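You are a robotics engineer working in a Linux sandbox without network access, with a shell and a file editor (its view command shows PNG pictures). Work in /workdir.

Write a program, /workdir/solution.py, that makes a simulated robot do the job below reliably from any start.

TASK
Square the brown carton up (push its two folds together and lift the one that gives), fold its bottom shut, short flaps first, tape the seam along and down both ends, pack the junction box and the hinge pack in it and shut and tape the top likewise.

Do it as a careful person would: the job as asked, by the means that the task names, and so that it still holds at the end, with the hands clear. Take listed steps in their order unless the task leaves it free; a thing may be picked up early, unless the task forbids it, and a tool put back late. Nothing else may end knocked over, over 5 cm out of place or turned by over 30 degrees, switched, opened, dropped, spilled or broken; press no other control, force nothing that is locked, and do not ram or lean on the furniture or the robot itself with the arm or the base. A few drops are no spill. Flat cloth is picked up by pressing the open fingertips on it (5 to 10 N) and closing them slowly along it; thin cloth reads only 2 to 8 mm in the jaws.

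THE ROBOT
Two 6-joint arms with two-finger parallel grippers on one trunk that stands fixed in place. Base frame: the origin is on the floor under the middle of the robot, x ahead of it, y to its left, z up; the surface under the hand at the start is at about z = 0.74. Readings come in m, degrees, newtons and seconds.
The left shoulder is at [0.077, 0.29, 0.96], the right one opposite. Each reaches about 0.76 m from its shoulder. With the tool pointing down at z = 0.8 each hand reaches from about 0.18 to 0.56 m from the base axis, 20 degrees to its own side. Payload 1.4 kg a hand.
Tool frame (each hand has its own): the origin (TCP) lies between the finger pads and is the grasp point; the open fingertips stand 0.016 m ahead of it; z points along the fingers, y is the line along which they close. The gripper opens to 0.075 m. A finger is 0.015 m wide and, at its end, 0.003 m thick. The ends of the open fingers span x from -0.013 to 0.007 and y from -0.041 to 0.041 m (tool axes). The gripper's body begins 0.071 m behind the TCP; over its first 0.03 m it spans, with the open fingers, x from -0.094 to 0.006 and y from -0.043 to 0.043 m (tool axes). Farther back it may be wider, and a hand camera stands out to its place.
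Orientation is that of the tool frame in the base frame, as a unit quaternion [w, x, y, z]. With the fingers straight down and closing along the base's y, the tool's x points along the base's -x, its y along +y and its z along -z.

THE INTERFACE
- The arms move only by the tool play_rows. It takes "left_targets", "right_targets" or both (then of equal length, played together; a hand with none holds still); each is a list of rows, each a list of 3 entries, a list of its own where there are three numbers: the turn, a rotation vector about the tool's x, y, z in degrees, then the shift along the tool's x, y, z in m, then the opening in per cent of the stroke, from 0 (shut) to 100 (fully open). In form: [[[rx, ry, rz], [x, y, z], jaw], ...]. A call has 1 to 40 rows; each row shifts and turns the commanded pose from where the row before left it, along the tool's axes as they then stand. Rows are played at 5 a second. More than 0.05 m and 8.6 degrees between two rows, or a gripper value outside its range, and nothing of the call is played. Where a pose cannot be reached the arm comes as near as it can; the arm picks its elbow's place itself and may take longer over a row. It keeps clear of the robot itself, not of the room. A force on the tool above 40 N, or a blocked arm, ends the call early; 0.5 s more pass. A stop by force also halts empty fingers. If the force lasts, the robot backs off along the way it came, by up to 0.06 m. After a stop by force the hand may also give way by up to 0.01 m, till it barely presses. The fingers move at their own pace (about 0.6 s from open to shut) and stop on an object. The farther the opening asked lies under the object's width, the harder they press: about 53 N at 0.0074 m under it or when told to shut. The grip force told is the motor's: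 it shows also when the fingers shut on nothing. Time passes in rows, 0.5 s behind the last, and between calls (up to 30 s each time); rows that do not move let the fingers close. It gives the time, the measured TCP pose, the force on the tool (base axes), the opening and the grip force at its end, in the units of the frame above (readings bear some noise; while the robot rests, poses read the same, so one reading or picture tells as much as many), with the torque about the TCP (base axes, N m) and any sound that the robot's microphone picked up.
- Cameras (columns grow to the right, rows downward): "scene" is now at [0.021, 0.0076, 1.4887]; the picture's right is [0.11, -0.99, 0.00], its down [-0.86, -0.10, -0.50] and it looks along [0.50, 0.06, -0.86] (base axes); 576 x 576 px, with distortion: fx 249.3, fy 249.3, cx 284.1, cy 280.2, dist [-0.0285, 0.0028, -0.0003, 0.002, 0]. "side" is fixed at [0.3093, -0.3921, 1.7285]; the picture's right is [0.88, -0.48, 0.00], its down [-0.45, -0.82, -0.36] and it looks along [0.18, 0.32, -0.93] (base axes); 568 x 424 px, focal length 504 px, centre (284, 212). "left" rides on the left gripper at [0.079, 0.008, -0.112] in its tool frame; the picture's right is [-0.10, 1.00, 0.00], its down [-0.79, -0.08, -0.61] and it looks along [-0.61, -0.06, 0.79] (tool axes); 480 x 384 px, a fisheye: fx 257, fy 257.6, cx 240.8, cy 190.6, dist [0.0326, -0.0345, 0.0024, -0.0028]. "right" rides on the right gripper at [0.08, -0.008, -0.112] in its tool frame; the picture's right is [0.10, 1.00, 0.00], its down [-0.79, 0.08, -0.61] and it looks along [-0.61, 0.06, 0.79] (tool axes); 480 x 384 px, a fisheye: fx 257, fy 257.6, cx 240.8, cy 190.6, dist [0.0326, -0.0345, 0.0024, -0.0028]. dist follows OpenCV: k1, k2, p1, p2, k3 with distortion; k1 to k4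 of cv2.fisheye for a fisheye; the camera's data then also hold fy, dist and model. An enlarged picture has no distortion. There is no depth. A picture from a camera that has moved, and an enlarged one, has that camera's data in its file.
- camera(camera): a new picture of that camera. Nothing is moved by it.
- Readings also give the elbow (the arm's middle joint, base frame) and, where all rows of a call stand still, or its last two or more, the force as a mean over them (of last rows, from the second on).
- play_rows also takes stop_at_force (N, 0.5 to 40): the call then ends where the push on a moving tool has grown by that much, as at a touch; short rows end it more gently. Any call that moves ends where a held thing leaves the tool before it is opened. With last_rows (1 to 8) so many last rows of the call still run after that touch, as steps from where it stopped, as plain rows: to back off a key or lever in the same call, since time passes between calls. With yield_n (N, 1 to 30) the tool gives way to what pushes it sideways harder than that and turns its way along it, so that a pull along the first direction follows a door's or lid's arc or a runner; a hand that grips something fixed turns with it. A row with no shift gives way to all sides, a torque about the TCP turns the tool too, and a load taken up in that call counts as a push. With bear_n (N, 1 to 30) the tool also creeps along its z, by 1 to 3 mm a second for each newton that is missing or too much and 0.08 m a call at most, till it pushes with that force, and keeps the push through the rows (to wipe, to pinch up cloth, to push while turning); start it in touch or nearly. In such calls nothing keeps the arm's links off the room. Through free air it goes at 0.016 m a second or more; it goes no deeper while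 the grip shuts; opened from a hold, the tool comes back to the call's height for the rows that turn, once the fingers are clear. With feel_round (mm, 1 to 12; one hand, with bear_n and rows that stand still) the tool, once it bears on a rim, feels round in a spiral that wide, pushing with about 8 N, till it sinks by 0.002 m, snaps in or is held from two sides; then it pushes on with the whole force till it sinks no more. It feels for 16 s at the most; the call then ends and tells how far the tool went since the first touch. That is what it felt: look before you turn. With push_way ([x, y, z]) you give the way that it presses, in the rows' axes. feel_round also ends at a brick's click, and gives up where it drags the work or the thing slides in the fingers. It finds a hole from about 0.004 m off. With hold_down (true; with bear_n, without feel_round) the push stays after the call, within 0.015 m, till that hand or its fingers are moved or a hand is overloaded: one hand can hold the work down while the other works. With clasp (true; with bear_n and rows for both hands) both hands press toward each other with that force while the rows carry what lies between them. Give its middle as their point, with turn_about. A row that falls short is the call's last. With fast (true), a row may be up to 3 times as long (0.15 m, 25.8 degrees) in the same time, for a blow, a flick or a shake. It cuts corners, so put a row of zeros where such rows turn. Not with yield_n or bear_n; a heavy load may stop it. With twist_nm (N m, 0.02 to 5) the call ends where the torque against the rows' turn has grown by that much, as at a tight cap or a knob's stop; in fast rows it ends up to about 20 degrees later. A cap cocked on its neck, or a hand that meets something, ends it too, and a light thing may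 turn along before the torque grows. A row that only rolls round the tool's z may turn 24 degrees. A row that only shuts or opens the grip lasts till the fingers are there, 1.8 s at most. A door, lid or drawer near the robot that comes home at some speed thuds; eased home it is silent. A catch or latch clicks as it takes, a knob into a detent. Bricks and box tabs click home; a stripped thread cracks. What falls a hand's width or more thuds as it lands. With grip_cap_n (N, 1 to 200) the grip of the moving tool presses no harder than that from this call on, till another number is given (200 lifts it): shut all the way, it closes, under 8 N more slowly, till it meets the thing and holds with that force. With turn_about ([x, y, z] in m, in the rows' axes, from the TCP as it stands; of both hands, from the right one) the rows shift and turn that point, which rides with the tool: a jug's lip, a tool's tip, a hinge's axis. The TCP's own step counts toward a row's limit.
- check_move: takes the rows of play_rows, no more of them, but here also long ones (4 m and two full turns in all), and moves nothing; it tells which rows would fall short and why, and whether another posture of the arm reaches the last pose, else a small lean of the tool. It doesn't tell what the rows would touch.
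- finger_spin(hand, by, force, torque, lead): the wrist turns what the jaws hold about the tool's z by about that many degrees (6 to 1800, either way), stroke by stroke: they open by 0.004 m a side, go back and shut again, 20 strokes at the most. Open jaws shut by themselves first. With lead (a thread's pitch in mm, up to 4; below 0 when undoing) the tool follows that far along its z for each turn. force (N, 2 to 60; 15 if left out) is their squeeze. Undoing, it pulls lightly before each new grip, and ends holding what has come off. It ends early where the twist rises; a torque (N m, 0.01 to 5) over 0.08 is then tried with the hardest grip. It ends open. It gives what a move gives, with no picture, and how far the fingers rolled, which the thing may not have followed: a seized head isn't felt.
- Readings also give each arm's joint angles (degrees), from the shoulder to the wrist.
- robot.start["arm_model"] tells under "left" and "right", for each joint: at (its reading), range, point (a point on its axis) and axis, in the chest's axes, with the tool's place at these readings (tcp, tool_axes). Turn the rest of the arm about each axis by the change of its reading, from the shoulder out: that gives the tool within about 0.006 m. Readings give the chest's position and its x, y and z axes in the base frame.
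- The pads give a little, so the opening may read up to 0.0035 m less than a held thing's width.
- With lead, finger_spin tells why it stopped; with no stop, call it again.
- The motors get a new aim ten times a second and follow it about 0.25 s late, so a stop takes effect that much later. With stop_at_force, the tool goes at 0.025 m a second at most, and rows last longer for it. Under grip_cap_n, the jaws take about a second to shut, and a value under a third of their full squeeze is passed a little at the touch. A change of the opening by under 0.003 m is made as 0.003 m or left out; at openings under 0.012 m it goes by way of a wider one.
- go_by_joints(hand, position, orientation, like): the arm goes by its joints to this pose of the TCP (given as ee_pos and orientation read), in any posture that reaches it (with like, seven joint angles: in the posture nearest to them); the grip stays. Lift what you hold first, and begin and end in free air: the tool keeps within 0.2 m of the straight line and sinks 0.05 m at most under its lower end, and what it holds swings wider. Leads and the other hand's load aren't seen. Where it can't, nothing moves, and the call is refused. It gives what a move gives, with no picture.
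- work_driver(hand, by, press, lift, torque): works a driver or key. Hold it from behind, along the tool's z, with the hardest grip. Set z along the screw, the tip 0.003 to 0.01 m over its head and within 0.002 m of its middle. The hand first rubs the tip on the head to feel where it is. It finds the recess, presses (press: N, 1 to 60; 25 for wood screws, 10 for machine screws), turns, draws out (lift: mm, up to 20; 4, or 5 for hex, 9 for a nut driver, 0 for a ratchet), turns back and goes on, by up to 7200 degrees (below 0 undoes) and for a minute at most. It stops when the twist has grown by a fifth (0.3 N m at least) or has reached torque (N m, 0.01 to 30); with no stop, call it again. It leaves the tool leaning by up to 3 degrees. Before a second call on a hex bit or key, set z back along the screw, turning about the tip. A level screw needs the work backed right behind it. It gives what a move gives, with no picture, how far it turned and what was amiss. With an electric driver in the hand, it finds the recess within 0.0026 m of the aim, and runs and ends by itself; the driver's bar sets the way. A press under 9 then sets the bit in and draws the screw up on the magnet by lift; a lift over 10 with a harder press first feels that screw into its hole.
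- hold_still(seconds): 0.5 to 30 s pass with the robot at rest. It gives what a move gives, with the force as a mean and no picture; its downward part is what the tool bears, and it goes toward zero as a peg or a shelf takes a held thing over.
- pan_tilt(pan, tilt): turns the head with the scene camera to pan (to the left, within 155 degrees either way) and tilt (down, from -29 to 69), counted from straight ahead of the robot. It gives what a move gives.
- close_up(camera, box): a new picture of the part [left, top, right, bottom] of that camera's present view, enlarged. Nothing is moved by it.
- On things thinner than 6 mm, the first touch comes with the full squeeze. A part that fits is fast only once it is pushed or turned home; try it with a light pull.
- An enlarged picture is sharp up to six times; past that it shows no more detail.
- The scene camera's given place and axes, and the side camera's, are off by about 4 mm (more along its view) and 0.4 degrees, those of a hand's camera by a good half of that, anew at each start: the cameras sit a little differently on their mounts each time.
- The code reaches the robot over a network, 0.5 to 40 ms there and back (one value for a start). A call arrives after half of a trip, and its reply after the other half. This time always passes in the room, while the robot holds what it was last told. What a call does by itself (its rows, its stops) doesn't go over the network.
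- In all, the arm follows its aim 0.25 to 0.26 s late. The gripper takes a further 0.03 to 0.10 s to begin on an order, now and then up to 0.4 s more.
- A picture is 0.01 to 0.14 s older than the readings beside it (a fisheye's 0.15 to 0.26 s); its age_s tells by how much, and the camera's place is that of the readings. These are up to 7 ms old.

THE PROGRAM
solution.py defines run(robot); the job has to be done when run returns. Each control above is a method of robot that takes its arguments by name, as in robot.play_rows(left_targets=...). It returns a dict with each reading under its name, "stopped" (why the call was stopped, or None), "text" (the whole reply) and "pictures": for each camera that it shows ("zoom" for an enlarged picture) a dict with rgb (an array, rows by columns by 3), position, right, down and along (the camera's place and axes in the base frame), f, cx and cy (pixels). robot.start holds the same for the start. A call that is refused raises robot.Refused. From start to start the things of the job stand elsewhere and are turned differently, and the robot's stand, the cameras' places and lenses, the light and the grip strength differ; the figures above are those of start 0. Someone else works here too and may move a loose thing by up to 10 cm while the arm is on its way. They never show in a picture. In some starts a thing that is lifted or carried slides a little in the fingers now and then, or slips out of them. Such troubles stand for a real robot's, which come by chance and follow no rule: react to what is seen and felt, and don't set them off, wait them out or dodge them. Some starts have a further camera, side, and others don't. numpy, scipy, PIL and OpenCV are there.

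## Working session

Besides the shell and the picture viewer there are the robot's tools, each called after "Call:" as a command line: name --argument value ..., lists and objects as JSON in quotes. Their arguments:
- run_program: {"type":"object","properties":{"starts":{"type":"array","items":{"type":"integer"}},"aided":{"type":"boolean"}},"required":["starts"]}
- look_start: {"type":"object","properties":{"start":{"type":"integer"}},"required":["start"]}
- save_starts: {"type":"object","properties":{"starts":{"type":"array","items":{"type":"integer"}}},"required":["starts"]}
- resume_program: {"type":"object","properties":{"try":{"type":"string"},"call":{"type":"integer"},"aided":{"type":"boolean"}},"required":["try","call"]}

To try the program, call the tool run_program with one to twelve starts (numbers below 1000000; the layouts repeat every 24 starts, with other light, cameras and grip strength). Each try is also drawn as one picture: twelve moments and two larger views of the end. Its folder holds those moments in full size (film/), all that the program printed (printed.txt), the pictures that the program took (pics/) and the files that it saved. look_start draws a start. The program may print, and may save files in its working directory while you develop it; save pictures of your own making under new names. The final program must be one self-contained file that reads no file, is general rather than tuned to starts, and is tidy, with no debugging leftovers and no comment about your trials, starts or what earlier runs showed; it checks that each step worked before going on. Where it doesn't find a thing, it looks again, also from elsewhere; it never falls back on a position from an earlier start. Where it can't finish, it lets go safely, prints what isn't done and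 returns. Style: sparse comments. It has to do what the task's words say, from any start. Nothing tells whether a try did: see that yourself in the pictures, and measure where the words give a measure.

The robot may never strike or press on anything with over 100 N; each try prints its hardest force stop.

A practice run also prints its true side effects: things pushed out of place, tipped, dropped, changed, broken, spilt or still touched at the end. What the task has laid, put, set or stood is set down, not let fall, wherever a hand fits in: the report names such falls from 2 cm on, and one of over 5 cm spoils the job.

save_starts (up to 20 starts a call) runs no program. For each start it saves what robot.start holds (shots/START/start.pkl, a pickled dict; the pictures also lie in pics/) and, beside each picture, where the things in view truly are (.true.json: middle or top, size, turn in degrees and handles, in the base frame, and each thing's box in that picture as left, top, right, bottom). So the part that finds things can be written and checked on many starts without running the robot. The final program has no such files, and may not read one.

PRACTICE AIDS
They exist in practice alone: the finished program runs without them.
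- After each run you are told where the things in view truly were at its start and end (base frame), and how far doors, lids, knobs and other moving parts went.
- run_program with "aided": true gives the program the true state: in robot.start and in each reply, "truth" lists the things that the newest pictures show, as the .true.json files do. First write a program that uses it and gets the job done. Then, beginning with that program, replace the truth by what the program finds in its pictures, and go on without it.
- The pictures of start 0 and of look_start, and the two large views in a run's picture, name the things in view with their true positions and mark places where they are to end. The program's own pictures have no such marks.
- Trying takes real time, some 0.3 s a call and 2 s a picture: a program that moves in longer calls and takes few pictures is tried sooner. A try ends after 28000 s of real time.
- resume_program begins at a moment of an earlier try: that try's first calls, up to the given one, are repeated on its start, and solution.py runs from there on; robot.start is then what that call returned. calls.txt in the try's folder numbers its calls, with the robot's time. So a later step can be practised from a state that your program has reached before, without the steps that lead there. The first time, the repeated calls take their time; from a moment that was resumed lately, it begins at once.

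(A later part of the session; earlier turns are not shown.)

```bash
cd /workdir; cat src/turn.py src/work.py src/dev.py exp/e59.py
```

```text
CORNERED = -130


class Turner(Squarer):
    """Stands the carton up, turns it and lays it down."""

    drag = 1.0

    def tip_up(self, K, angle, flaps, spot, yaws):
        """Tips the lying carton up by the upper flap of one end and stands it at a spot."""
        bot = self.bot
        shape = boards(angle, flaps)
        i = max((4, 6), key=lambda i: (K @ shape[4 + i][0])[2, 3])
        facing = heading(-K[:3, 1])
        foot = pose((*at(K, -Y * (HEIGHT if flaps[0] > 45 else CREASES[0] + FLAP))[:2], self.z), rot(Z, facing))
        carton = lambda F, tilt: F @ pose(R=rot(Y, tilt)) @ inv(foot) @ K
        options = [(s, g, k) for s in (-0.05, -0.025, 0, 0.025, 0.05) for g in range(-45, 50, 15) for k in (1, -1)]
        grips = np.array([shape[4 + i][0] @ pose((s, FLAP / 2 - 0.032, 0), frame(rot(Z, g) @ -Y, k * Z)) for s, g, k in options])

        def hands(F, tilt, out=0.0):
            T = carton(F, np.clip(tilt, 30, 62)) @ grips
            T[:, :, 3] = (carton(F, tilt) @ pose(shape[4 + i][0][:3, 1] * out) @ grips)[:, :, 3]
            return T @ pose(-TIP)

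        best = -np.inf,
        for yaw in yaws:
            goal = pose(spot, rot(Z, facing + wrap(yaw + 90 - facing, 180))) @ pose(-X * (SHORT / 2 + BOARD))
            for side in SIDES:
                score = np.min([ease(side, hands(F, tilt, out), self.around(carton(F, tilt), angle, flaps, but=i), 0.04)
                                for F, tilt, out in ((foot, 0, 0.06), (foot, 0, 0), (foot, 30, 0), (goal, 62, 0), (goal, 90, 0), (goal, 90, 0.05))], 0)
                score = np.minimum(score, 1) - [abs(s) * 4 + abs(g) / 200 + abs(yaw - yaws[0]) / 100 for s, g, _ in options]
                if score.max() > best[0]:
                    best = score.max(), side, score.argmax(), goal
        score, side, n, goal = best; print("stand", round(score, 2), side, options[n], heading(goal[:3, 0]).round())
        hand = lambda *state: hands(*state)[n]
        self.travel(self.around(K, angle, flaps), {side: 66}, **{**REST, side: hand(foot, 0, 0.06)})
        self.carton = carton(goal, 90), angle, bent(flaps, {i: 0})
        bot.go(side, hand(foot, 0), speed=0.06); st("in", side)
        bot.play(**{side: [hand(foot, tilt) for tilt in range(3, 31, 3)]}); st("raised", side)
        bot.grip(side, 0, grip_cap_n=45); st("pinch", side)
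        if bot.opening(side) < 0.001:
            raise Stopped("the flap is not in the hand")
        bot.go(side, hand(shifted(foot, Z * 0.025), 30), hand(shifted(goal, Z * 0.025), 62), speed=0.08, spin=25); st("over", side)
        bot.go(side, hand(goal, 62), speed=0.04); st("down", side)
        bot.grip(side, 30); st("loose", side)
        bot.play(**{side: [hand(goal, tilt) for tilt in range(64, 91, 2)]}, jaws={side: 45}); st("stood", side)
        bot.go(side, hand(goal, 90, 0.05), jaw=60, speed=0.06); st("free", side)
        self.rest()

    def stroke(self, K, angle, flaps, by):
        """Turns the shut carton on the spot with a fingertip on each of two opposite walls."""
        bot, sense = self.bot, np.sign(by)
        yaw = heading(K[:3, 0])
        first = -90 - 14 * sense + wrap(yaw + 90 + 14 * sense, 90)
        by = sense * min(abs(by), 48 - sense * (first + 90))
        out, along = (LONG / 2 + BOARD, 0.04) if abs(wrap(first - yaw, 180)) < 45 else (SHORT / 2 + BOARD, 0.055)
        turns = np.linspace(0, by, 3 + int(abs(by) / 5))
        paths = {}
        for s in SIDES:
            walls = [pose(K[:3, 3], rot(Z, first + t + 180 * (s == "left"))) for t in turns]
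            point = lambda n, gap: at(walls[n], (out + gap, sense * along, HEIGHT - 0.025))
            R, score = attitude(s, [(point(n, 0.004), self.around(pose(K[:3, 3], rot(Z, turns[n]) @ K[:3, :3]), angle, flaps)) for n in (0, len(turns) // 2, -1)], like=down(-SIGN[s] * 75, 55)); score < 0.4 and print("!! att", s, round(score, 2))
            paths[s] = [pressing(s, touch(point(n, gap), walls[n][:3, 0], R), -walls[n][:3, 0] * (0 if gap else self.drag))
                        for n, gap in [(0, 0.022)] + [(n, 0) for n in range(len(turns))] + [(-1, 0.022)]]
        self.travel(self.around(K, angle, flaps), dict.fromkeys(SIDES, 0), **{s: p[0] for s, p in paths.items()}); st("ready", *SIDES)
        bot.play(**{s: bot.line(s, p[1], speed=0.05) + p[2:-1] + p[-2:-1] + bot.line(s, p[-1], start=p[-2]) for s, p in paths.items()}); st(f"turned {yaw + by:.0f}", *SIDES)
        self.carton = nudged(K, vec(0, 0, 0, 0, 0, np.radians(by) * 0.8)), angle, flaps
        return by

    def centre(self, K, angle, flaps, spot, by):
        """Takes the shut carton's left and right corner between the open fingers and slides it to a spot."""
        bot = self.bot
        yaw = wrap(heading(K[:3, 0]) + 90, 180) - 90
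        shift = np.r_[spot[:2] - K[:2, 3], 0]
        steps = np.linspace(0, 1, 3 + int(max(abs(by) / 4, np.linalg.norm(shift) / 0.01)))
        paths = {}
        for s in SIDES:
            def hand(t, gap):
                C = pose(K[:3, 3] + t * shift, rot(Z, yaw + t * by + 180 * (s == "left")))
                inward = heading(C[:3, 0]) - 135
                off = np.clip(wrap(-SIGN[s] * 65 - inward), -16, 16)
                R = down(inward + off, 52)
                p = at(C, (LONG / 2 + BOARD, SHORT / 2 + BOARD, HEIGHT - 0.028)) + rot(Z, inward - off) @ X * 0.0375 - rot(Z, inward) @ X * (gap + 0.004)
                return pressing(s, tip(p, R), rot(Z, inward - 10) @ X * (0 if gap else 1 + self.drag))
            paths[s] = [hand(0, 0.055)] + [hand(t, 0) for t in steps] + [hand(1, 0.065)]
        self.travel(self.around(K, angle, flaps), dict.fromkeys(SIDES, 100), **{s: p[0] for s, p in paths.items()}); st("ready", *SIDES)
        bot.play(**{s: bot.line(s, p[1], speed=0.06) for s, p in paths.items()}); st("clamped", *SIDES)
        bot.play(**{s: p[2:-1] for s, p in paths.items()}, rest=1); st("moved", *SIDES)
        bot.play(**{s: bot.line(s, p[-1], speed=0.08) for s, p in paths.items()}); st(f"centred {yaw + by:.0f} {spot}", *SIDES)
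        self.carton = nudged(K, vec(*shift, 0, 0, np.radians(by))), angle, flaps

    def turn(self, spot, by, slack=1.0):
        """Turns the standing carton, and slides it back to the spot while its corners stand right for that."""
        K, angle, flaps = self.carton
        for n in tries(14, "the carton does not turn"):
            yaw, tried = heading(K[:3, 0]), 0
            away, slant = np.linalg.norm((spot[:2] - K[:2, 3]) / (0.025, 0.045)) > slack + n // 9, wrap(yaw - CORNERED, 180)
            turned = abs(by) < 7 * (slack + n // 9)
            if turned and not away:
                return
            with self.guarded():
                if away and -24 < slant < 32:
                    tried = np.clip(slant + by, -20, 22) - slant
                    self.centre(K, angle, flaps, spot, tried)
                else:
                    tried = self.stroke(K, angle, flaps, -slant if turned else by)
            K, angle, flaps = self.see()
            by -= tried + wrap(heading(K[:3, 0]) - yaw - tried, 180)

    def topple(self, K, angle, flaps):
        """Lays the upside-down carton on its side: the left hand tips it, the right one stops its foot and then lets it down."""
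        bot = self.bot
        tall, wide = HEIGHT + CREASES[0] + FLAP, SHORT + 2 * BOARD
        foot = pose((*K[:2, 3], self.z), rot(Z, -90 + wrap(heading(K[:3, 0]), 180))) @ pose(X * wide / 2)
        tilted = lambda a: foot @ pose(R=rot(Y, a))
        solids = lambda a: self.around(tilted(a) @ inv(foot) @ K, angle, flaps)
        spots = dict(push=(vec(-wide, 0, tall - 0.025), -X), stop=(vec(0, 0, 0.006), X), catch=(vec(-0.095, 0, tall), Z))
        place = lambda name, a, gap: at(tilted(a), spots[name][0] + spots[name][1] * gap)
        L, _ = attitude("left", [(place("push", a, 0.004), solids(a)) for a in (0, 45)], like=down(-70, 55))
        R, score = attitude("right", [(place("stop", 0, 0.004), solids(20))], like=down(70, 58) @ rot(Z, -90))
        level = np.array([rot(tilted(68)[:3, 2], spin) @ down(heading(-foot[:3, 0]), lean) for spin in (0, -15, 15, -30, 30, -45, 45) for lean in (45, 35, 25)])
        C, score = attitude("right", [(place("catch", a, 0.01), solids(a)) for a in (40, 75)], 0.05, like=level[0], among=level); print("catch", round(score, 2))
        finger = lambda name, a, gap=0.0: touch(place(name, a, gap), tilted(a)[:3, :3] @ spots[name][1], dict(push=L, stop=R, catch=C)[name])
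        self.travel(solids(0), dict.fromkeys(SIDES, 0), left=finger("push", 0, 0.025), right=shifted(finger("stop", 0, 0.025), Z * 0.02))
        bot.play(left=bot.line("left", finger("push", 0, 0.008), speed=0.05), right=bot.line("right", finger("stop", 0, 0.015), finger("stop", 0, 0.004), speed=0.05)); st("ready", *SIDES)
        self.carton = tilted(90) @ inv(foot) @ K, angle, flaps
        bot.play(left=[finger("push", a) for a in range(0, 23, 2)]); st("tilted", *SIDES)
        out = shifted(finger("stop", 0, 0.11), Z * 0.04)
        bot.go("right", out)
        bot.go("right", shifted(out, Z * 0.19), shifted(finger("catch", 60), Z * 0.05), finger("catch", 42, 0.008), jaw=66); st("catch", *SIDES)
        bot.play(left=[finger("push", a) for a in range(24, 45, 2)]); st("tipped", *SIDES)
        for r in (range(42, 60, 3), range(60, 76, 3)):
            bot.play(left=bot.line("left", finger("push", 44, 0.04)), right=[finger("catch", a) for a in r]); st("down", *SIDES)
        bot.go("right", shifted(finger("catch", 75), foot[:3, 0] * 0.08 + Z * 0.01)); st("free", *SIDES)
        self.rest()

    def turn_to(self, spot, yaw, slack=1.0):
        self.turn(spot, wrap(yaw - heading(self.carton[0][:3, 0]), 180), slack)

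    def upright(self):
        return self.carton[0][2, 1] > 0.7

    def stand(self, spot, yaws):
        """Stands the lying carton up, with the end on top that counted as its bottom."""
        self.carton = upended(*self.carton)
        for _ in tries(4, "the carton does not stand up"):
            lying = self.carton
            with self.guarded():
                self.tip_up(*lying, spot, yaws)
            self.see(self.carton, lying)
            if self.upright():
                return

    def lay_down(self):
        for _ in tries(4, "the carton does not lie down"):
            self.turn_to(self.spot + Y * 0.05, -177)
            standing = self.carton
            with self.guarded():
                self.topple(*standing)
            self.see(self.carton, standing)
            if not self.upright():
                return


class Work(Taper):
    """The steps of the job."""

    def choose_spot(self, gap):
        """Where the carton is to stand: in good reach of both hands, with room to turn it and to lay it down to the right."""
        spots = grid(self.z)[200:440:4, 480:880:8].reshape(-1, 3)
        lacks = (0.11 - at(inv(self.bench), spots)[:, 0], gap - distance(spots, [self.leaflet]), 0.115 - distance(spots - Y * 0.14, self.fixtures()[1:]))
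        return spots[np.argmin(np.linalg.norm((spots[:, :2] - (0.475, -0.04)) / (0.03, 0.06), axis=1) + (np.maximum(lacks, 0) ** 2).sum(0) / 0.012 ** 2)]

    def prepare(self):
        self.survey()
        self.spot, self.site = self.choose_spot(0.19), self.choose_spot(0.155); print("spot", self.spot, self.site)

    def shut_bottom(self):
        self.stand(self.site + X * 0.01, (-106, -98))
        self.seal()

    def turn_over(self):
        self.lay_down()
        self.stand(self.site, (-55, -45, -35))

    def fill(self):
        self.pack("hinge pack", -1)
        self.pack("junction box", 1)
        self.drag = 2.0

    def steps(self):
        return [("find the things", self.prepare), ("square the carton", self.square), ("shut and tape the bottom", self.shut_bottom),
                ("turn the carton over", self.turn_over), ("pack the goods", self.fill), ("shut and tape the top", self.seal)]


import copy, pickle, time, os, json
np.set_printoptions(precision=4, suppress=True, linewidth=200)


class Counter:
    def __init__(self, robot, n):
        self._r, self.n, self.start, self.Refused = robot, n, robot.start, robot.Refused

    def __getattr__(self, name):
        f = getattr(self._r, name)
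        def call(**k):
            self.n += 1
            if self.n > globals().get("CAP", 1300): raise RuntimeError("cap")
            return f(**k)
        return call


class Dev(Bot):
    job = None

    def __init__(self, robot):
        st = globals().get("RESUME")
        Bot.__init__(self, Counter(robot, st["n"] if st else 0))
        self.log, self.truth, self.cams = [], {}, {}
        if st:
            self.cmd = {s: np.array(v) for s, v in st["cmd"].items()}
            self.sent = {s: np.array(v) for s, v in st["sent"].items()}
            self.drag = {s: np.array(v) for s, v in st["drag"].items()}
            self.jaw = st["jaw"]
            self.truth = st["truth"]
            self.errors, self.load = {s: np.r_[v, np.zeros(12)][:18] for s, v in st["offset"].items()}, st["load"]
        self.note(robot.start); SLIP.update({s: a[:6] for s, a in self.errors.items()})

    def note(self, r):
        self.fresh = set()
        for t in r.get("truth", []) or []:
            n = t["name"].replace("brown carton ", "")
            self.truth[n] = t
            self.fresh.add(n)

    def after(self):
        self.note(self.last)
        self.log.append(dict(n=self.robot.n, offset=dict(self.errors), load=dict(self.load), job=copy.deepcopy({k: v for k, v in vars(self.job).items() if k not in ("bot", "robot", "top", "latest")}) if self.job else None, cmd={s: T.tolist() for s, T in self.cmd.items()}, sent={s: T.tolist() for s, T in self.sent.items()}, drag={s: T.tolist() for s, T in self.drag.items()}, jaw=dict(self.jaw), truth=dict(self.truth), fresh=list(self.fresh),
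                             r={k: v for k, v in self.last.items() if k not in ("pictures", "truth")}))
        pickle.dump(self.log, open("log.pkl", "wb"))
        extra = [l for l in self.last["text"].split("\n") if not re.match(r"(left|right)[_ ](ee_pos|orientation|force|mean force|torque|opening|finger_force|joint|elbow)|chest|head|clock|stopped in|stops so far", l)]
        if extra:
            print(*[e.replace("heard: ", "*") for e in extra], end=" ")

    def show(self, tag, *sides):
        print(f"[{self.robot.n}] {tag}", end="")
        for s in sides:
            M, C = self.hand(s), self.cmd[s]
            print(f" {s[0].upper()}: p", M[:3, 3].round(3), "dp", ((M[:3, 3] - C[:3, 3]) * 1000).round(0).astype(int),
                  "F", self.force(s).round(0).astype(int), "op", round(self.opening(s) * 1000, 1), end="")
        print()

    def carton(self):
        T = self.truth
        f = lambda n: (("%d" if n in self.fresh else "(%d)") % T[n]["now"]) if n in T else "?"
        c = T.get("inside", {})
        print("     walls", f("left wall"), f("right wall"), f("back wall"), "| bot LRFB", *[f(s + " bottom flap") for s in ("left", "right", "front", "back")],
              "| top", *[f(s + " top flap") for s in ("left", "right", "front", "back")], "|", c.get("top"), c.get("yaw"),
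              *([T["brown carton"]["centre"], T["brown carton"]["tilt"]] if "brown carton" in self.fresh else []))

    def zoom(self, cam, P, size):
        if cam not in self.cams or cam in SIDES:
            self.cams[cam] = {k: v for k, v in self.robot.camera(camera=cam)["pictures"][cam].items()}
        c = self.cams[cam]
        u = project(c, P)
        h = size / 2 * c["f"] / ((np.asarray(P) - c["position"]) @ c["along"])
        H, W = c["rgb"].shape[:2]
        box = [max(0, u[0] - h), max(0, u[1] - h), min(W, u[0] + h), min(H, u[1] + h)]
        try:
            r = self.robot.close_up(camera=cam, box=[int(round(v)) for v in box])
        except self.robot.Refused as e:
            print("zoom refused", e); return
        self.note(r)
        r["pictures"]["zoom"]["rgb"]
        return r["pictures"]["zoom"]

    def head(self, P):
        d = np.asarray(P) - vec(0, 0, 1.5)
        self.last = self.robot.pan_tilt(pan=float(np.degrees(np.arctan2(d[1], d[0]))), tilt=float(min(68, np.degrees(np.arctan2(-d[2], np.hypot(*d[:2]))))))
        self.cams.pop("scene", None)
        self.after()


def quiet(fn):
    """Sends the prints to out.txt."""
    def run(robot):
        import contextlib, traceback
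        with open("out.txt", "w") as f, contextlib.redirect_stdout(f):
            try:
                fn(robot)
            except Exception:
                traceback.print_exc(file=f)
    return run


def flat(b):
    c=b.truth["inside"]; z=b.truth["junction box"]["foot_top_z"][0]
    return pose([c["top"][0],c["top"][1],z],rot(Z,c["yaw"]))@pose([0,0.0397,0]), c["yaw"]


def gunframe(b):
    g = b.truth["red tape gun"]
    return pose(g["handles"][0], rot(Z, g["yaw"]))


def guntruth(b):
    g = b.truth["red tape gun"]; h = vec(*g["handles"][0]); d = vec(*g["centre"]) - h
    R0 = b.read("right")[:3, :3] @ (b.job.H[:3, :3] if b.job.H is not None else np.array([[0, 0, -1], [0, 1, 0], [1, 0, 0.0]]))
    def err(w):
        R = expm(w) @ R0
        return np.r_[(R @ vec(0.0933, 0.0173, 0) - d) * 10, R[2, 2] - np.cos(np.radians(g["tilt"])), w * 0.02]
    return pose(h, expm(least_squares(err, np.zeros(3)).x) @ R0)


WALLS = ("front", "right", "back", "left")


def cartontruth(b):
    T = b.truth
    th = [T[n]["now"] if n != "back wall" else 180 - T[n]["now"] for n in ("left wall", "right wall", "back wall") if n in b.fresh] or [getattr(b, "th", 2 if "left wall" not in T else T["left wall"]["now"])]
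    b.th = th = th[0]
    names = ["brown carton"] + [w + " wall" for w in WALLS[1:]] + [w + e for e in (" bottom flap", " top flap") for w in WALLS]
    flaps = vec(*[T[n]["now"] if n in T else 0 for n in names[4:]])
    A, B = [], []
    for n, (P, half) in zip(names, boards(th, flaps)):
        if n in b.fresh:
            A.append(P[:3, 3]); B.append(T[n]["centre"])
            if "pivot" in T[n] and "flap" in n:
                A.append(at(P, Y * FLAP / 2 * (1 if "bottom" in n else -1))); B.append(T[n]["pivot"])
    if "inside" in b.fresh:
        A.append(vec(-arc(SHORT / 2, th)[0], -0.0397, 0)); B.append(T["inside"]["top"])
    c = T.get("brown carton") or T["inside"]
    K = T.get("K")
    if K is None:
        K = pose(T["inside"]["top"], rot(Z, c["yaw"])) @ pose(Y * 0.0397)
    if len(A) > 1:
        A, B = np.array(A), np.array(B)
        K = nudged(K, least_squares(lambda d: np.r_[(at(nudged(K, d), A) - B).ravel(), d * 0.002], np.zeros(6)).x)
    T["K"] = K
    return K, th, flaps


class Aided(Work):
    flipped, hybrid = False, False

    def zoom(self, point, size):
        close = self.robot.close_up
        def spy(**k):
            r = close(**k); self.bot.note(r); return r
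        self.robot.close_up = spy
        try: return Work.zoom(self, point, size)
        finally: del self.robot.close_up

    def look(self, point, size):
        global CAM
        CAM = Work.look(self, point, size)
        return CAM

    def see(self, *beliefs):
        beliefs = beliefs or [self.carton]
        K, a, f = Work.see(self, *beliefs)
        if not self.bot.truth:
            print(f"[{self.robot.n}] see", K[:2, 3].round(3), round(heading(K[:3, 0])), round(a), f[4:].round()); return K, a, f
        T, th, g = self.truly()
        pickle.dump(dict(cam={k: v for k, v in CAM.items() if k not in ("shade", "pale", *TINTS)}, wood=self.wood, leaflet=self.leaflet, z=self.z, beliefs=beliefs, truth=(T, th, g), fresh=self.bot.fresh), open(f"see{self.robot.n:03}.pkl", "wb"))
        print(re.sub(" +", " ", f"[{self.robot.n}] see {K[:2, 3].round(3)} {heading(K[:3, 0]):.0f} err {((K - T)[:3, 3] * 1000).round().astype(int)} {np.degrees(logm(K[:3, :3] @ T[:3, :3].T)).round().astype(int)} a {a:.0f}/{th:.0f} f {f[4:].round().astype(int)}/{g[4:].round().astype(int)}"))
        if self.hybrid:
            self.carton = K, a, g
        return self.carton

    def truly(self):
        K, a, f = cartontruth(self.bot)
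        alike = [(K, a, f), (K @ pose(R=rot(Z, 180)), 180 - a, f[[4, 7, 6, 5, 0, 3, 2, 1]])]
        alike += [(K @ pose((0, 0, arc(SHORT, a)[1] - SHORT), rot(Y, 180)), a, f[[2, 3, 0, 1, 6, 7, 4, 5]]) for K, a, f in alike]
        return max(alike, key=lambda c: (c[0][:3, :3] * self.carton[0][:3, :3]).sum())


def begin(robot):
    if "RESUMES" in globals():
        globals()["RESUME"] = min(RESUMES, key=lambda e: np.linalg.norm(np.r_[robot.start["left_ee_pos"], robot.start["right_ee_pos"]] - e["r"]))
    b = Dev(robot)
    j = Aided(b)
    b.job = j
    if "RESUME" in globals():
        vars(j).update(RESUME["job"])
    def st(tag, *sides):
        if not b.truth: return print(f"[{b.robot.n}] {tag}", *[f"{b.opening(h) * 1000:.1f}" for h in sides])
        K, th, f = cartontruth(b)
        I = lambda v: ",".join(str(int(round(x))) for x in np.ravel(v))
        now = np.r_[K[:3, 3] * 1000, Rotation.from_matrix(K[:3, :3]).as_euler('ZYX', True), th]
        s = f"{b.robot.n} {tag}"
        if abs(now - getattr(b, "k0", 999)).max() > 2.5: s += f" K{I(now[:3])} ypr{I(now[3:6])} a{I(th)}"; b.k0 = now
        if abs(f - getattr(b, "f0", 999)).max() > 2.5: s += " f" + I(f); b.f0 = f
        for h in sides:
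            s += f" {h[0].upper()}{I(at(inv(K) @ b.hand(h), TIP) * 1000)} F{I(b.force(h))} o{b.opening(h) * 1000:.0f}"
        print(s)
    def snap(size=0.45, cam="side", P=None):
        b.zoom(cam if cam != "side" or "side" in robot.start["pictures"] else "scene", cartontruth(b)[0][:3, 3] if P is None else P, size)
    def gh(j):
        if not b.truth: return
        cams = [j.look(at(b.hand("right") @ j.H, GUN_MIDDLE), 0.45), j.glance("right")]
        D = inv(b.hand("right") @ j.H) @ guntruth(b)
        pickle.dump(dict(cams=[{k: v for k, v in c.items() if k not in ("shade", *TINTS)} for c in cams], woods=[j.wood, j.eyes["right"][1]], hand=b.hand("right"), H=j.H, G=guntruth(b), K=j.carton, T=j.truly()), open(f"gun{b.robot.n:04}.pkl", "wb"))
        print("inhand", ((at(D, ROLLER) - ROLLER) * 1000).round(), np.degrees(logm(D[:3, :3])).round())
    def gt(name, s=None, pad=None):
        if name not in b.truth: return
        t = b.truth[name]; I = lambda v: ",".join(str(int(round(x))) for x in np.ravel(v))
        print(b.robot.n, name, I(vec(*t["centre"]) * 1000) if s else I(at(inv(j.truly()[0]), t["centre"]) * 1000), t["yaw"], t["tilt"], *(["pad", I((at(b.hand(s), pad) - t["centre"]) * 1000), "F", I(b.force(s))] if s else []), "" if name in b.fresh else "stale")
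    globals().update(st=st, snap=snap, gt=gt, gh=gh)
    return b, j
GROL = vec(0.2345, -0.0335, 0)


def GR(h, a):
    x = vec(np.cos(np.radians(a)), 0, -np.sin(np.radians(a))); y = vec(-x[2], 0, x[0])
    return rot(Z, h) @ np.column_stack([x, y, np.cross(x, y)])


def gst(b, tag):
    if not b.truth: return print(b.robot.n, tag)
    G = guntruth(b); K, th, f = cartontruth(b)
    K = b.job.truly()[0]; I = lambda v: " ".join(str(int(round(x))) for x in np.ravel(v))
    print(b.robot.n, tag, "K", I(K[:2, 3] * 1000), I(heading(K[:3, 0])), "roller", I((at(inv(K) @ G, GROL) - Y * HEIGHT) * 1000), "hat", I([np.degrees(np.arctan2(G[0, 2], -G[1, 2])), np.degrees(np.arctan2(-G[2, 0], G[2, 1])), b.truth["red tape gun"]["tilt"]]), "F", I(b.force("right")),
          "" if "red tape gun" in b.fresh else "STALE")



def gs(b, e):
    if not b.truth: return
    G = guntruth(b); K = b.job.truly()[0]; I = lambda v: " ".join(str(int(round(x))) for x in np.ravel(v))
    print("(" + I((at(inv(K) @ G, GROL) - Y * HEIGHT) * 1000), "|", I(e) + ")", end="")



def bare(c):
    return {k: v for k, v in c.items() if k not in ("shade", *TINTS)}


def gv(j, cam, G, x):
    if j.bot.truth: pickle.dump(dict(cam=bare(cam), wood=j.eyes["right"][1], G=G, x=x), open(f"butt{j.robot.n:04}.pkl", "wb"))


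def gd(j, cam, K, u):
    if j.bot.truth: pickle.dump(dict(cam=bare(cam), wood=j.wood, K=K, u=u, true=at(inv(j.truly()[0]) @ guntruth(j.bot), ROLLER) - Y * HEIGHT), open(f"roll{j.robot.n:04}.pkl", "wb"))

def run(robot):
    b,j=begin(robot)
    try:
        for name,step in j.steps():
            step(); print("DONE",name,b.robot.n,round(b.last["clock"]))
        j.stand_back(); j.see()
    except Halt as e: print('HALT',e); j.recover(); j.see()
    finally:
        robot.pan_tilt(pan=120,tilt=0)
```

```bash
cd /workdir; cat src/tape.py
```

```text
NOSE, ROLLER, GUN_MIDDLE = vec(0.246, 0, -0.029), vec(0.2345, -0.0335, 0), vec(0.11, 0.015, 0)
FLEX, GUN_GRIP = 0.09, vec(-0.018, 0, -0.005)
GUN_HULL = np.array([p + corner * half for p, half in GUN_PARTS for corner in CUBE])


def reared(t):
    return pose(NOSE, rot(Y, 52 * t)) @ pose(-NOSE)


def gun_way(G):
    """The hand's poses as the gun, loosely held, is reared on its nose, and where the gun then is in the hand."""
    yaw = heading(G[:3, 0])
    level = pose(G[:3, 3], rot(Z, yaw))
    gun = lambda t: level @ reared(t) @ inv(level) @ G
    if G[2, 2] < 0:
        way = [pose(at(gun(t / 2), GUN_GRIP), down(yaw + 180, 27, yaw)) for t in np.linspace(0, 1, 18)]
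        return way, inv(way[-1]) @ gun(0.5)
    first = max(range(0, 45, 5), key=lambda lean: min(ik("right", pose(at(G, GUN_GRIP + Z * h), down(yaw, lean)))[1] for h in (0, 0.08)) - lean / 4)
    way = [pose(at(gun(t), GUN_GRIP), down(yaw, first + (75 - first) * t)) for t in np.linspace(0, 1, 18)]
    return way, inv(way[-1]) @ gun(1)


class Taper(Closer):
    """Works the tape gun."""

    H = None

    def take_gun(self):
        bot = self.bot
        self.travel(self.around(*self.carton), right=PARK["right"])
        G = self.gun()
        self.travel(self.around(*self.carton), dict(right=80), right=shifted(gun_way(G)[0][0], Z * 0.05))
        cam = self.glance("right")
        butt = np.minimum(GUN_RED[0], (-0.01, 1, 1))
        _, x = climb(lambda x: covered(cam, [at(G, butt + (*x, 0))], 2 * cam["red"] - 1) + 1e4 * -x[0], np.zeros(2), 0.008)
        self.astray = G[:3, :2] @ x; print("astray", (x * 1000).round())
        if cv2.mean(cam["red"], cover(cam, [at(G, butt) + self.astray]))[0] < 0.6 or np.linalg.norm(x) > 0.03:
            raise Stopped("the gun has been moved")
        way, H = gun_way(shifted(G, self.astray)); print("gun", ik("right", np.array(way))[1].min().round())
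        self.grip_handle(way[0], 15)
        bot.load["right"] = 2.2, ORIGIN
        for part, cap in ((way[:3], 15), (way[3:11], 5.5), (way[11:], 13)):
            bot.play(right=part, grip_cap_n=cap)
        cam = self.glance("right")
        share = cv2.mean(cam["red"], cover(cam, [at(bot.hand("right") @ H, CUBE * (0.012, 0.005, 0.01) + X * 0.035)]))[0]; print("swung", round(share, 2))
        if share < 0.5:
            self.lower_gun(way)
            raise Stopped("the gun has not swung round")
        bot.grip("right", 0, grip_cap_n=200)
        self.H, bot.load["right"], bot.cargo["right"] = H, (3.3, at(H, GUN_MIDDLE)), at(H, GUN_HULL)
        bot.go("right", shifted(way[-1], Z * 0.025)); gst(bot, "lifted")

    def lay_gun(self):
        way, _ = gun_way(shifted(self.gun_place, self.astray))
        self.carry_gun(shifted(way[-1], Z * 0.025))
        self.bot.go("right", way[-1], speed=0.03, rest=1); gst(self.bot, "nose")
        self.lower_gun(way)
        self.G = self.gun_place

    def tape(self, K):
        """Draws tape from the seam's middle to its right end and down that end."""
        bot, U, V, fix, bias = self.bot, K[:3, 0], K[:3, 2], np.zeros(3), np.zeros(3)
        R = rot(Z, heading(-U) - 5) @ rot(Y, 35) @ rot(X, 90)
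        place = lambda u, h: tip(at(K, (u, HEIGHT + h, 0)) + fix - bias, R, ROLLER) @ inv(self.H)

        def lead(u, h, way=ORIGIN, force=0.0, veer=0.0, left=None):
            roller = at(self.H, ROLLER)
            T = pressing("right", shifted(place(u, h), V * veer), way * force, roller)
            bot.play(left=left, right=bot.line("right", T, speed=0.06))
            error = at(bot.hand("right") + FLEX * (place(u, h) - T), roller) + bias - at(K, (u, HEIGHT + h, 0))
            seen = self.find_roller(K, u) if way[2] and u < 0.09 else None
            if seen is not None:
                news = (seen - at(K, (u, HEIGHT, 0)) - error) * (1, 1, 0) * (0.7 if veer else 1)
                bias[:], error = bias + news, error + news * bool(veer) / 2; print(f"<{news @ U * 1000:.0f},{news @ V * 1000:.0f}>", end="")
            elif way[2] and u < 0 and not veer:
                raise Stopped("the roller is not over the seam")
            fix[:] = np.clip(fix - 0.45 * (error - way * (error @ way)), -0.04, 0.04); gs(bot, error @ K[:3, :3] * 1000)
            return error[2]

        low = self.z + 0.04 - K[2, 3] - HEIGHT
        self.carry_gun(place(0.165, low)); gst(bot, "beside")
        bot.go("right", place(0.14, 0.04), place(-0.015, 0.04), rest=1); gst(bot, "over")
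        lead(-0.01, 0.02)
        lead(-0.01, 0.012, -Z, 2)
        bot.go("right", place(-0.015, 0.018))
        lead(-0.015, 0.012, -Z, 3, -0.005)
        bias[2] = -np.median([lead(u, 0.012, -Z, 7, -0.01) for u in np.linspace(-0.015, 0.094, 9)])
        lead(0.095, 0.012, -Z)
        lead(0.126, 0.012, left=bot.line("left", pressing("left", self.lid_hold(shifted(K, -Z * bias[2]), 0, u=-0.025), -Z * 19)))
        rips = bot.rips
        for _ in range(3):
            lead(0.126, -0.024)
            lead(0.12, -0.024)
            steps = [(-0.024, force) for force in (0, 1.5, 3, 4.5)] + [(-depth, 5) for depth in (0.018, 0.012, 0.01, 0.02, 0.03, 0.04, 0.048, 0.055)]
            if all(h + lead(0.116, h, -U, force) < -0.001 for h, force in steps) and bot.rips > rips + 1:
                break
            bot.go("right", place(0.13, -0.02), place(0.126, 0.012))
        lead(0.116, -0.056, -U)
        bot.go("right", place(0.135, -0.05), place(0.165, low)); print("tab", bot.rips - rips)
        return bot.rips > rips + 1

    def recover(self):
        if self.H is not None and self.bot.opening("right") > 0.012:
            with suppress(Stopped):
                self.bot.go("right", shifted(self.bot.hand("right"), Z * 0.06))
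                self.lay_gun()
        self.H = None
        super().recover()

    def tape_half(self, spot):
        done = False
        for _ in tries(5, "the tape does not take"):
            self.shut(spot)
            with self.guarded():
                self.take_gun()
                done |= self.tape(self.carton[0])
                self.lay_gun()
                self.lift_off()
            self.see()
            if self.G is not self.gun_place:
                self.restore_gun()
                self.see()
            if self.taped(0.005, 0.09) > 0.85 and done:
                return

    def seal(self):
        self.tape_half(self.site)
        self.turn(self.spot, 180, 1.5)
        self.tape_half(self.spot)

    def lower_gun(self, way):
        bot = self.bot
        self.H, bot.load["right"], bot.cargo["right"] = None, (1.0, ORIGIN), np.zeros((0, 3))
        bot.grip("right", 0, grip_cap_n=20)
        bot.play(right=way[::-1], rest=1); gst(bot, "laid")
        bot.load["right"] = 0.0, TIP
        bot.grip("right", 70, grip_cap_n=200)
        bot.go("right", shifted(way[0], Z * 0.08))

    def find_roller(self, K, u):
        """Where the roller stands on the lid, by its black round end; None if that does not show."""
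        cam = self.zoom(at(K, (u, HEIGHT, 0.01)), 0.2); gd(self, cam, K, u)
        across, along = np.mgrid[-55:56, -45:46]
        lid = at(K, np.dstack([along, 0 * along, across + 12]) / 1000 + (u, HEIGHT, 0))
        radius, quarter = np.hypot(across, along), (along <= 0) & (across >= 0)
        outside, inside = (quarter & (abs(radius - r) < 1.6) for r in (14.5, 10.5))
        match = cv2.filter2D(np.log(sample(cam, lid)[0][..., 0] + 10.0), -1, outside / outside.sum() - inside / inside.sum(), borderType=cv2.BORDER_REPLICATE)
        ray = lid.reshape(-1, 3)[match.argmax()] - cam["position"]; self.match = match.max()
        return cam["position"] + ray * (1 + 0.012 / ray[2]) + K[:3, :3] @ (0.002, 0, -0.0215) if match.max() > 0.45 else None

    def grip_handle(self, T, force):
        self.bot.go("right", T, speed=0.05)
        self.bot.grip("right", 0, grip_cap_n=force); st("handle", "right")
        if not 0.015 < self.bot.opening("right") < 0.032:
            raise Stopped("the handle is not in the hand")

    def shift_gun(self, G):
        """Carries the gun, flat as it lies, toward its place or, if it lies on its back, to where it can be turned over."""
        bot, solids = self.bot, self.around(*self.carton, but="gun")
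        spots = grid(G[2, 3])[120:440:24, 40:560:32].reshape(-1, 3)
        places = np.array([pose(p, rot(Z, turn) @ G[:3, :3]) for p in spots for turn in range(0, 360, 20)])
        if G[2, 2] > 0:
            places[0] = self.gun_place
            worth = -np.linalg.norm(places - self.gun_place, axis=(1, 2))
        else:
            worth = np.min([ease("right", places @ inv(G) @ T, solids[1:], 0.06) for T in gun_way(G)[0][::17]], 0).clip(max=0.7)
        points = carried(places, GUN_HULL)
        x, y, _ = np.moveaxis(at(inv(self.bench), points), -1, 0)
        worth += 20 * np.min([x - 0.02, y + 1.1, distance(points, solids[1:]) - 0.03, 0 * x], (0, 2)) - np.linalg.norm(places - G, axis=(1, 2)) / 10
        grips = inv(G) @ [pose(at(G, X * along) - Z * 0.003, down(heading(G[:3, 0]) + flip, lean)) for along in (0.025, 0) for flip in (0, 180) for lean in range(-30, 61, 10)]
        head = [(pose(p), vec(*half)) for p, half in GUN_PARTS[1:]]
        serve = lambda P: np.min([room(grips, head, 0.06), *(ease("right", shifted(P, Z * h) @ grips, solids[1:], 0.06) for h in (0, 0.05))], 0)
        best = np.argsort(-worth)[:40]
        score = 3 * np.minimum([serve(places[n]) for n in best], serve(G).clip(max=0.5)) + worth[best, None] + grips[:, 0, 3]
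        n, grip = np.unravel_index(score.argmax(), score.shape)
        start, end, H = G @ grips[grip], places[best[n]] @ grips[grip], inv(grips[grip]); print("shift", score.max().round(2), worth[best[n]].round(2), grip, places[best[n]][:2, 3], heading(places[best[n]][:3, 0]).round())
        self.travel(self.around(*self.carton), dict(right=80), right=shifted(start, Z * 0.05))
        self.grip_handle(start, 200)
        bot.load["right"], bot.cargo["right"] = (3.3, at(H, GUN_MIDDLE)), at(H, GUN_HULL)
        bot.go("right", shifted(start, Z * 0.025), speed=0.05); gst(bot, "up")
        self.carry_gun(shifted(end, Z * 0.025)); gst(bot, "there")
        self.lower_gun([end, shifted(end, Z * 0.012)])

    def restore_gun(self):
        """Brings a gun that has slipped back to its place, right side up."""
        for _ in range(6):
            self.travel(self.around(*self.carton), right=PARK["right"])
            G = self.gun(); print("restore", G[:2, 3], heading(G[:3, 0]).round(), G[2, 2])
            if abs(at(G - self.gun_place, [ORIGIN, NOSE])).max() < 0.04:
                return
            with self.guarded():
                if G[2, 2] < 0 and ease("right", np.array(gun_way(G)[0]), self.around(*self.carton, but="gun")[1:], 0.06).min() > 0.2:
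                    self.take_gun()
                    self.lay_gun()
                else:
                    self.shift_gun(G)

    def carry_gun(self, T):
        """Moves the gun low over the bench."""
        bot, path = self.bot, self.route("right", T, self.around(*self.carton, but="gun")[1:], 0)
        bot.play(right=[shifted(P, Z * max(0, self.z + 0.016 - at(P, bot.cargo["right"])[:, 2].min())) for P in path], rest=1)
```

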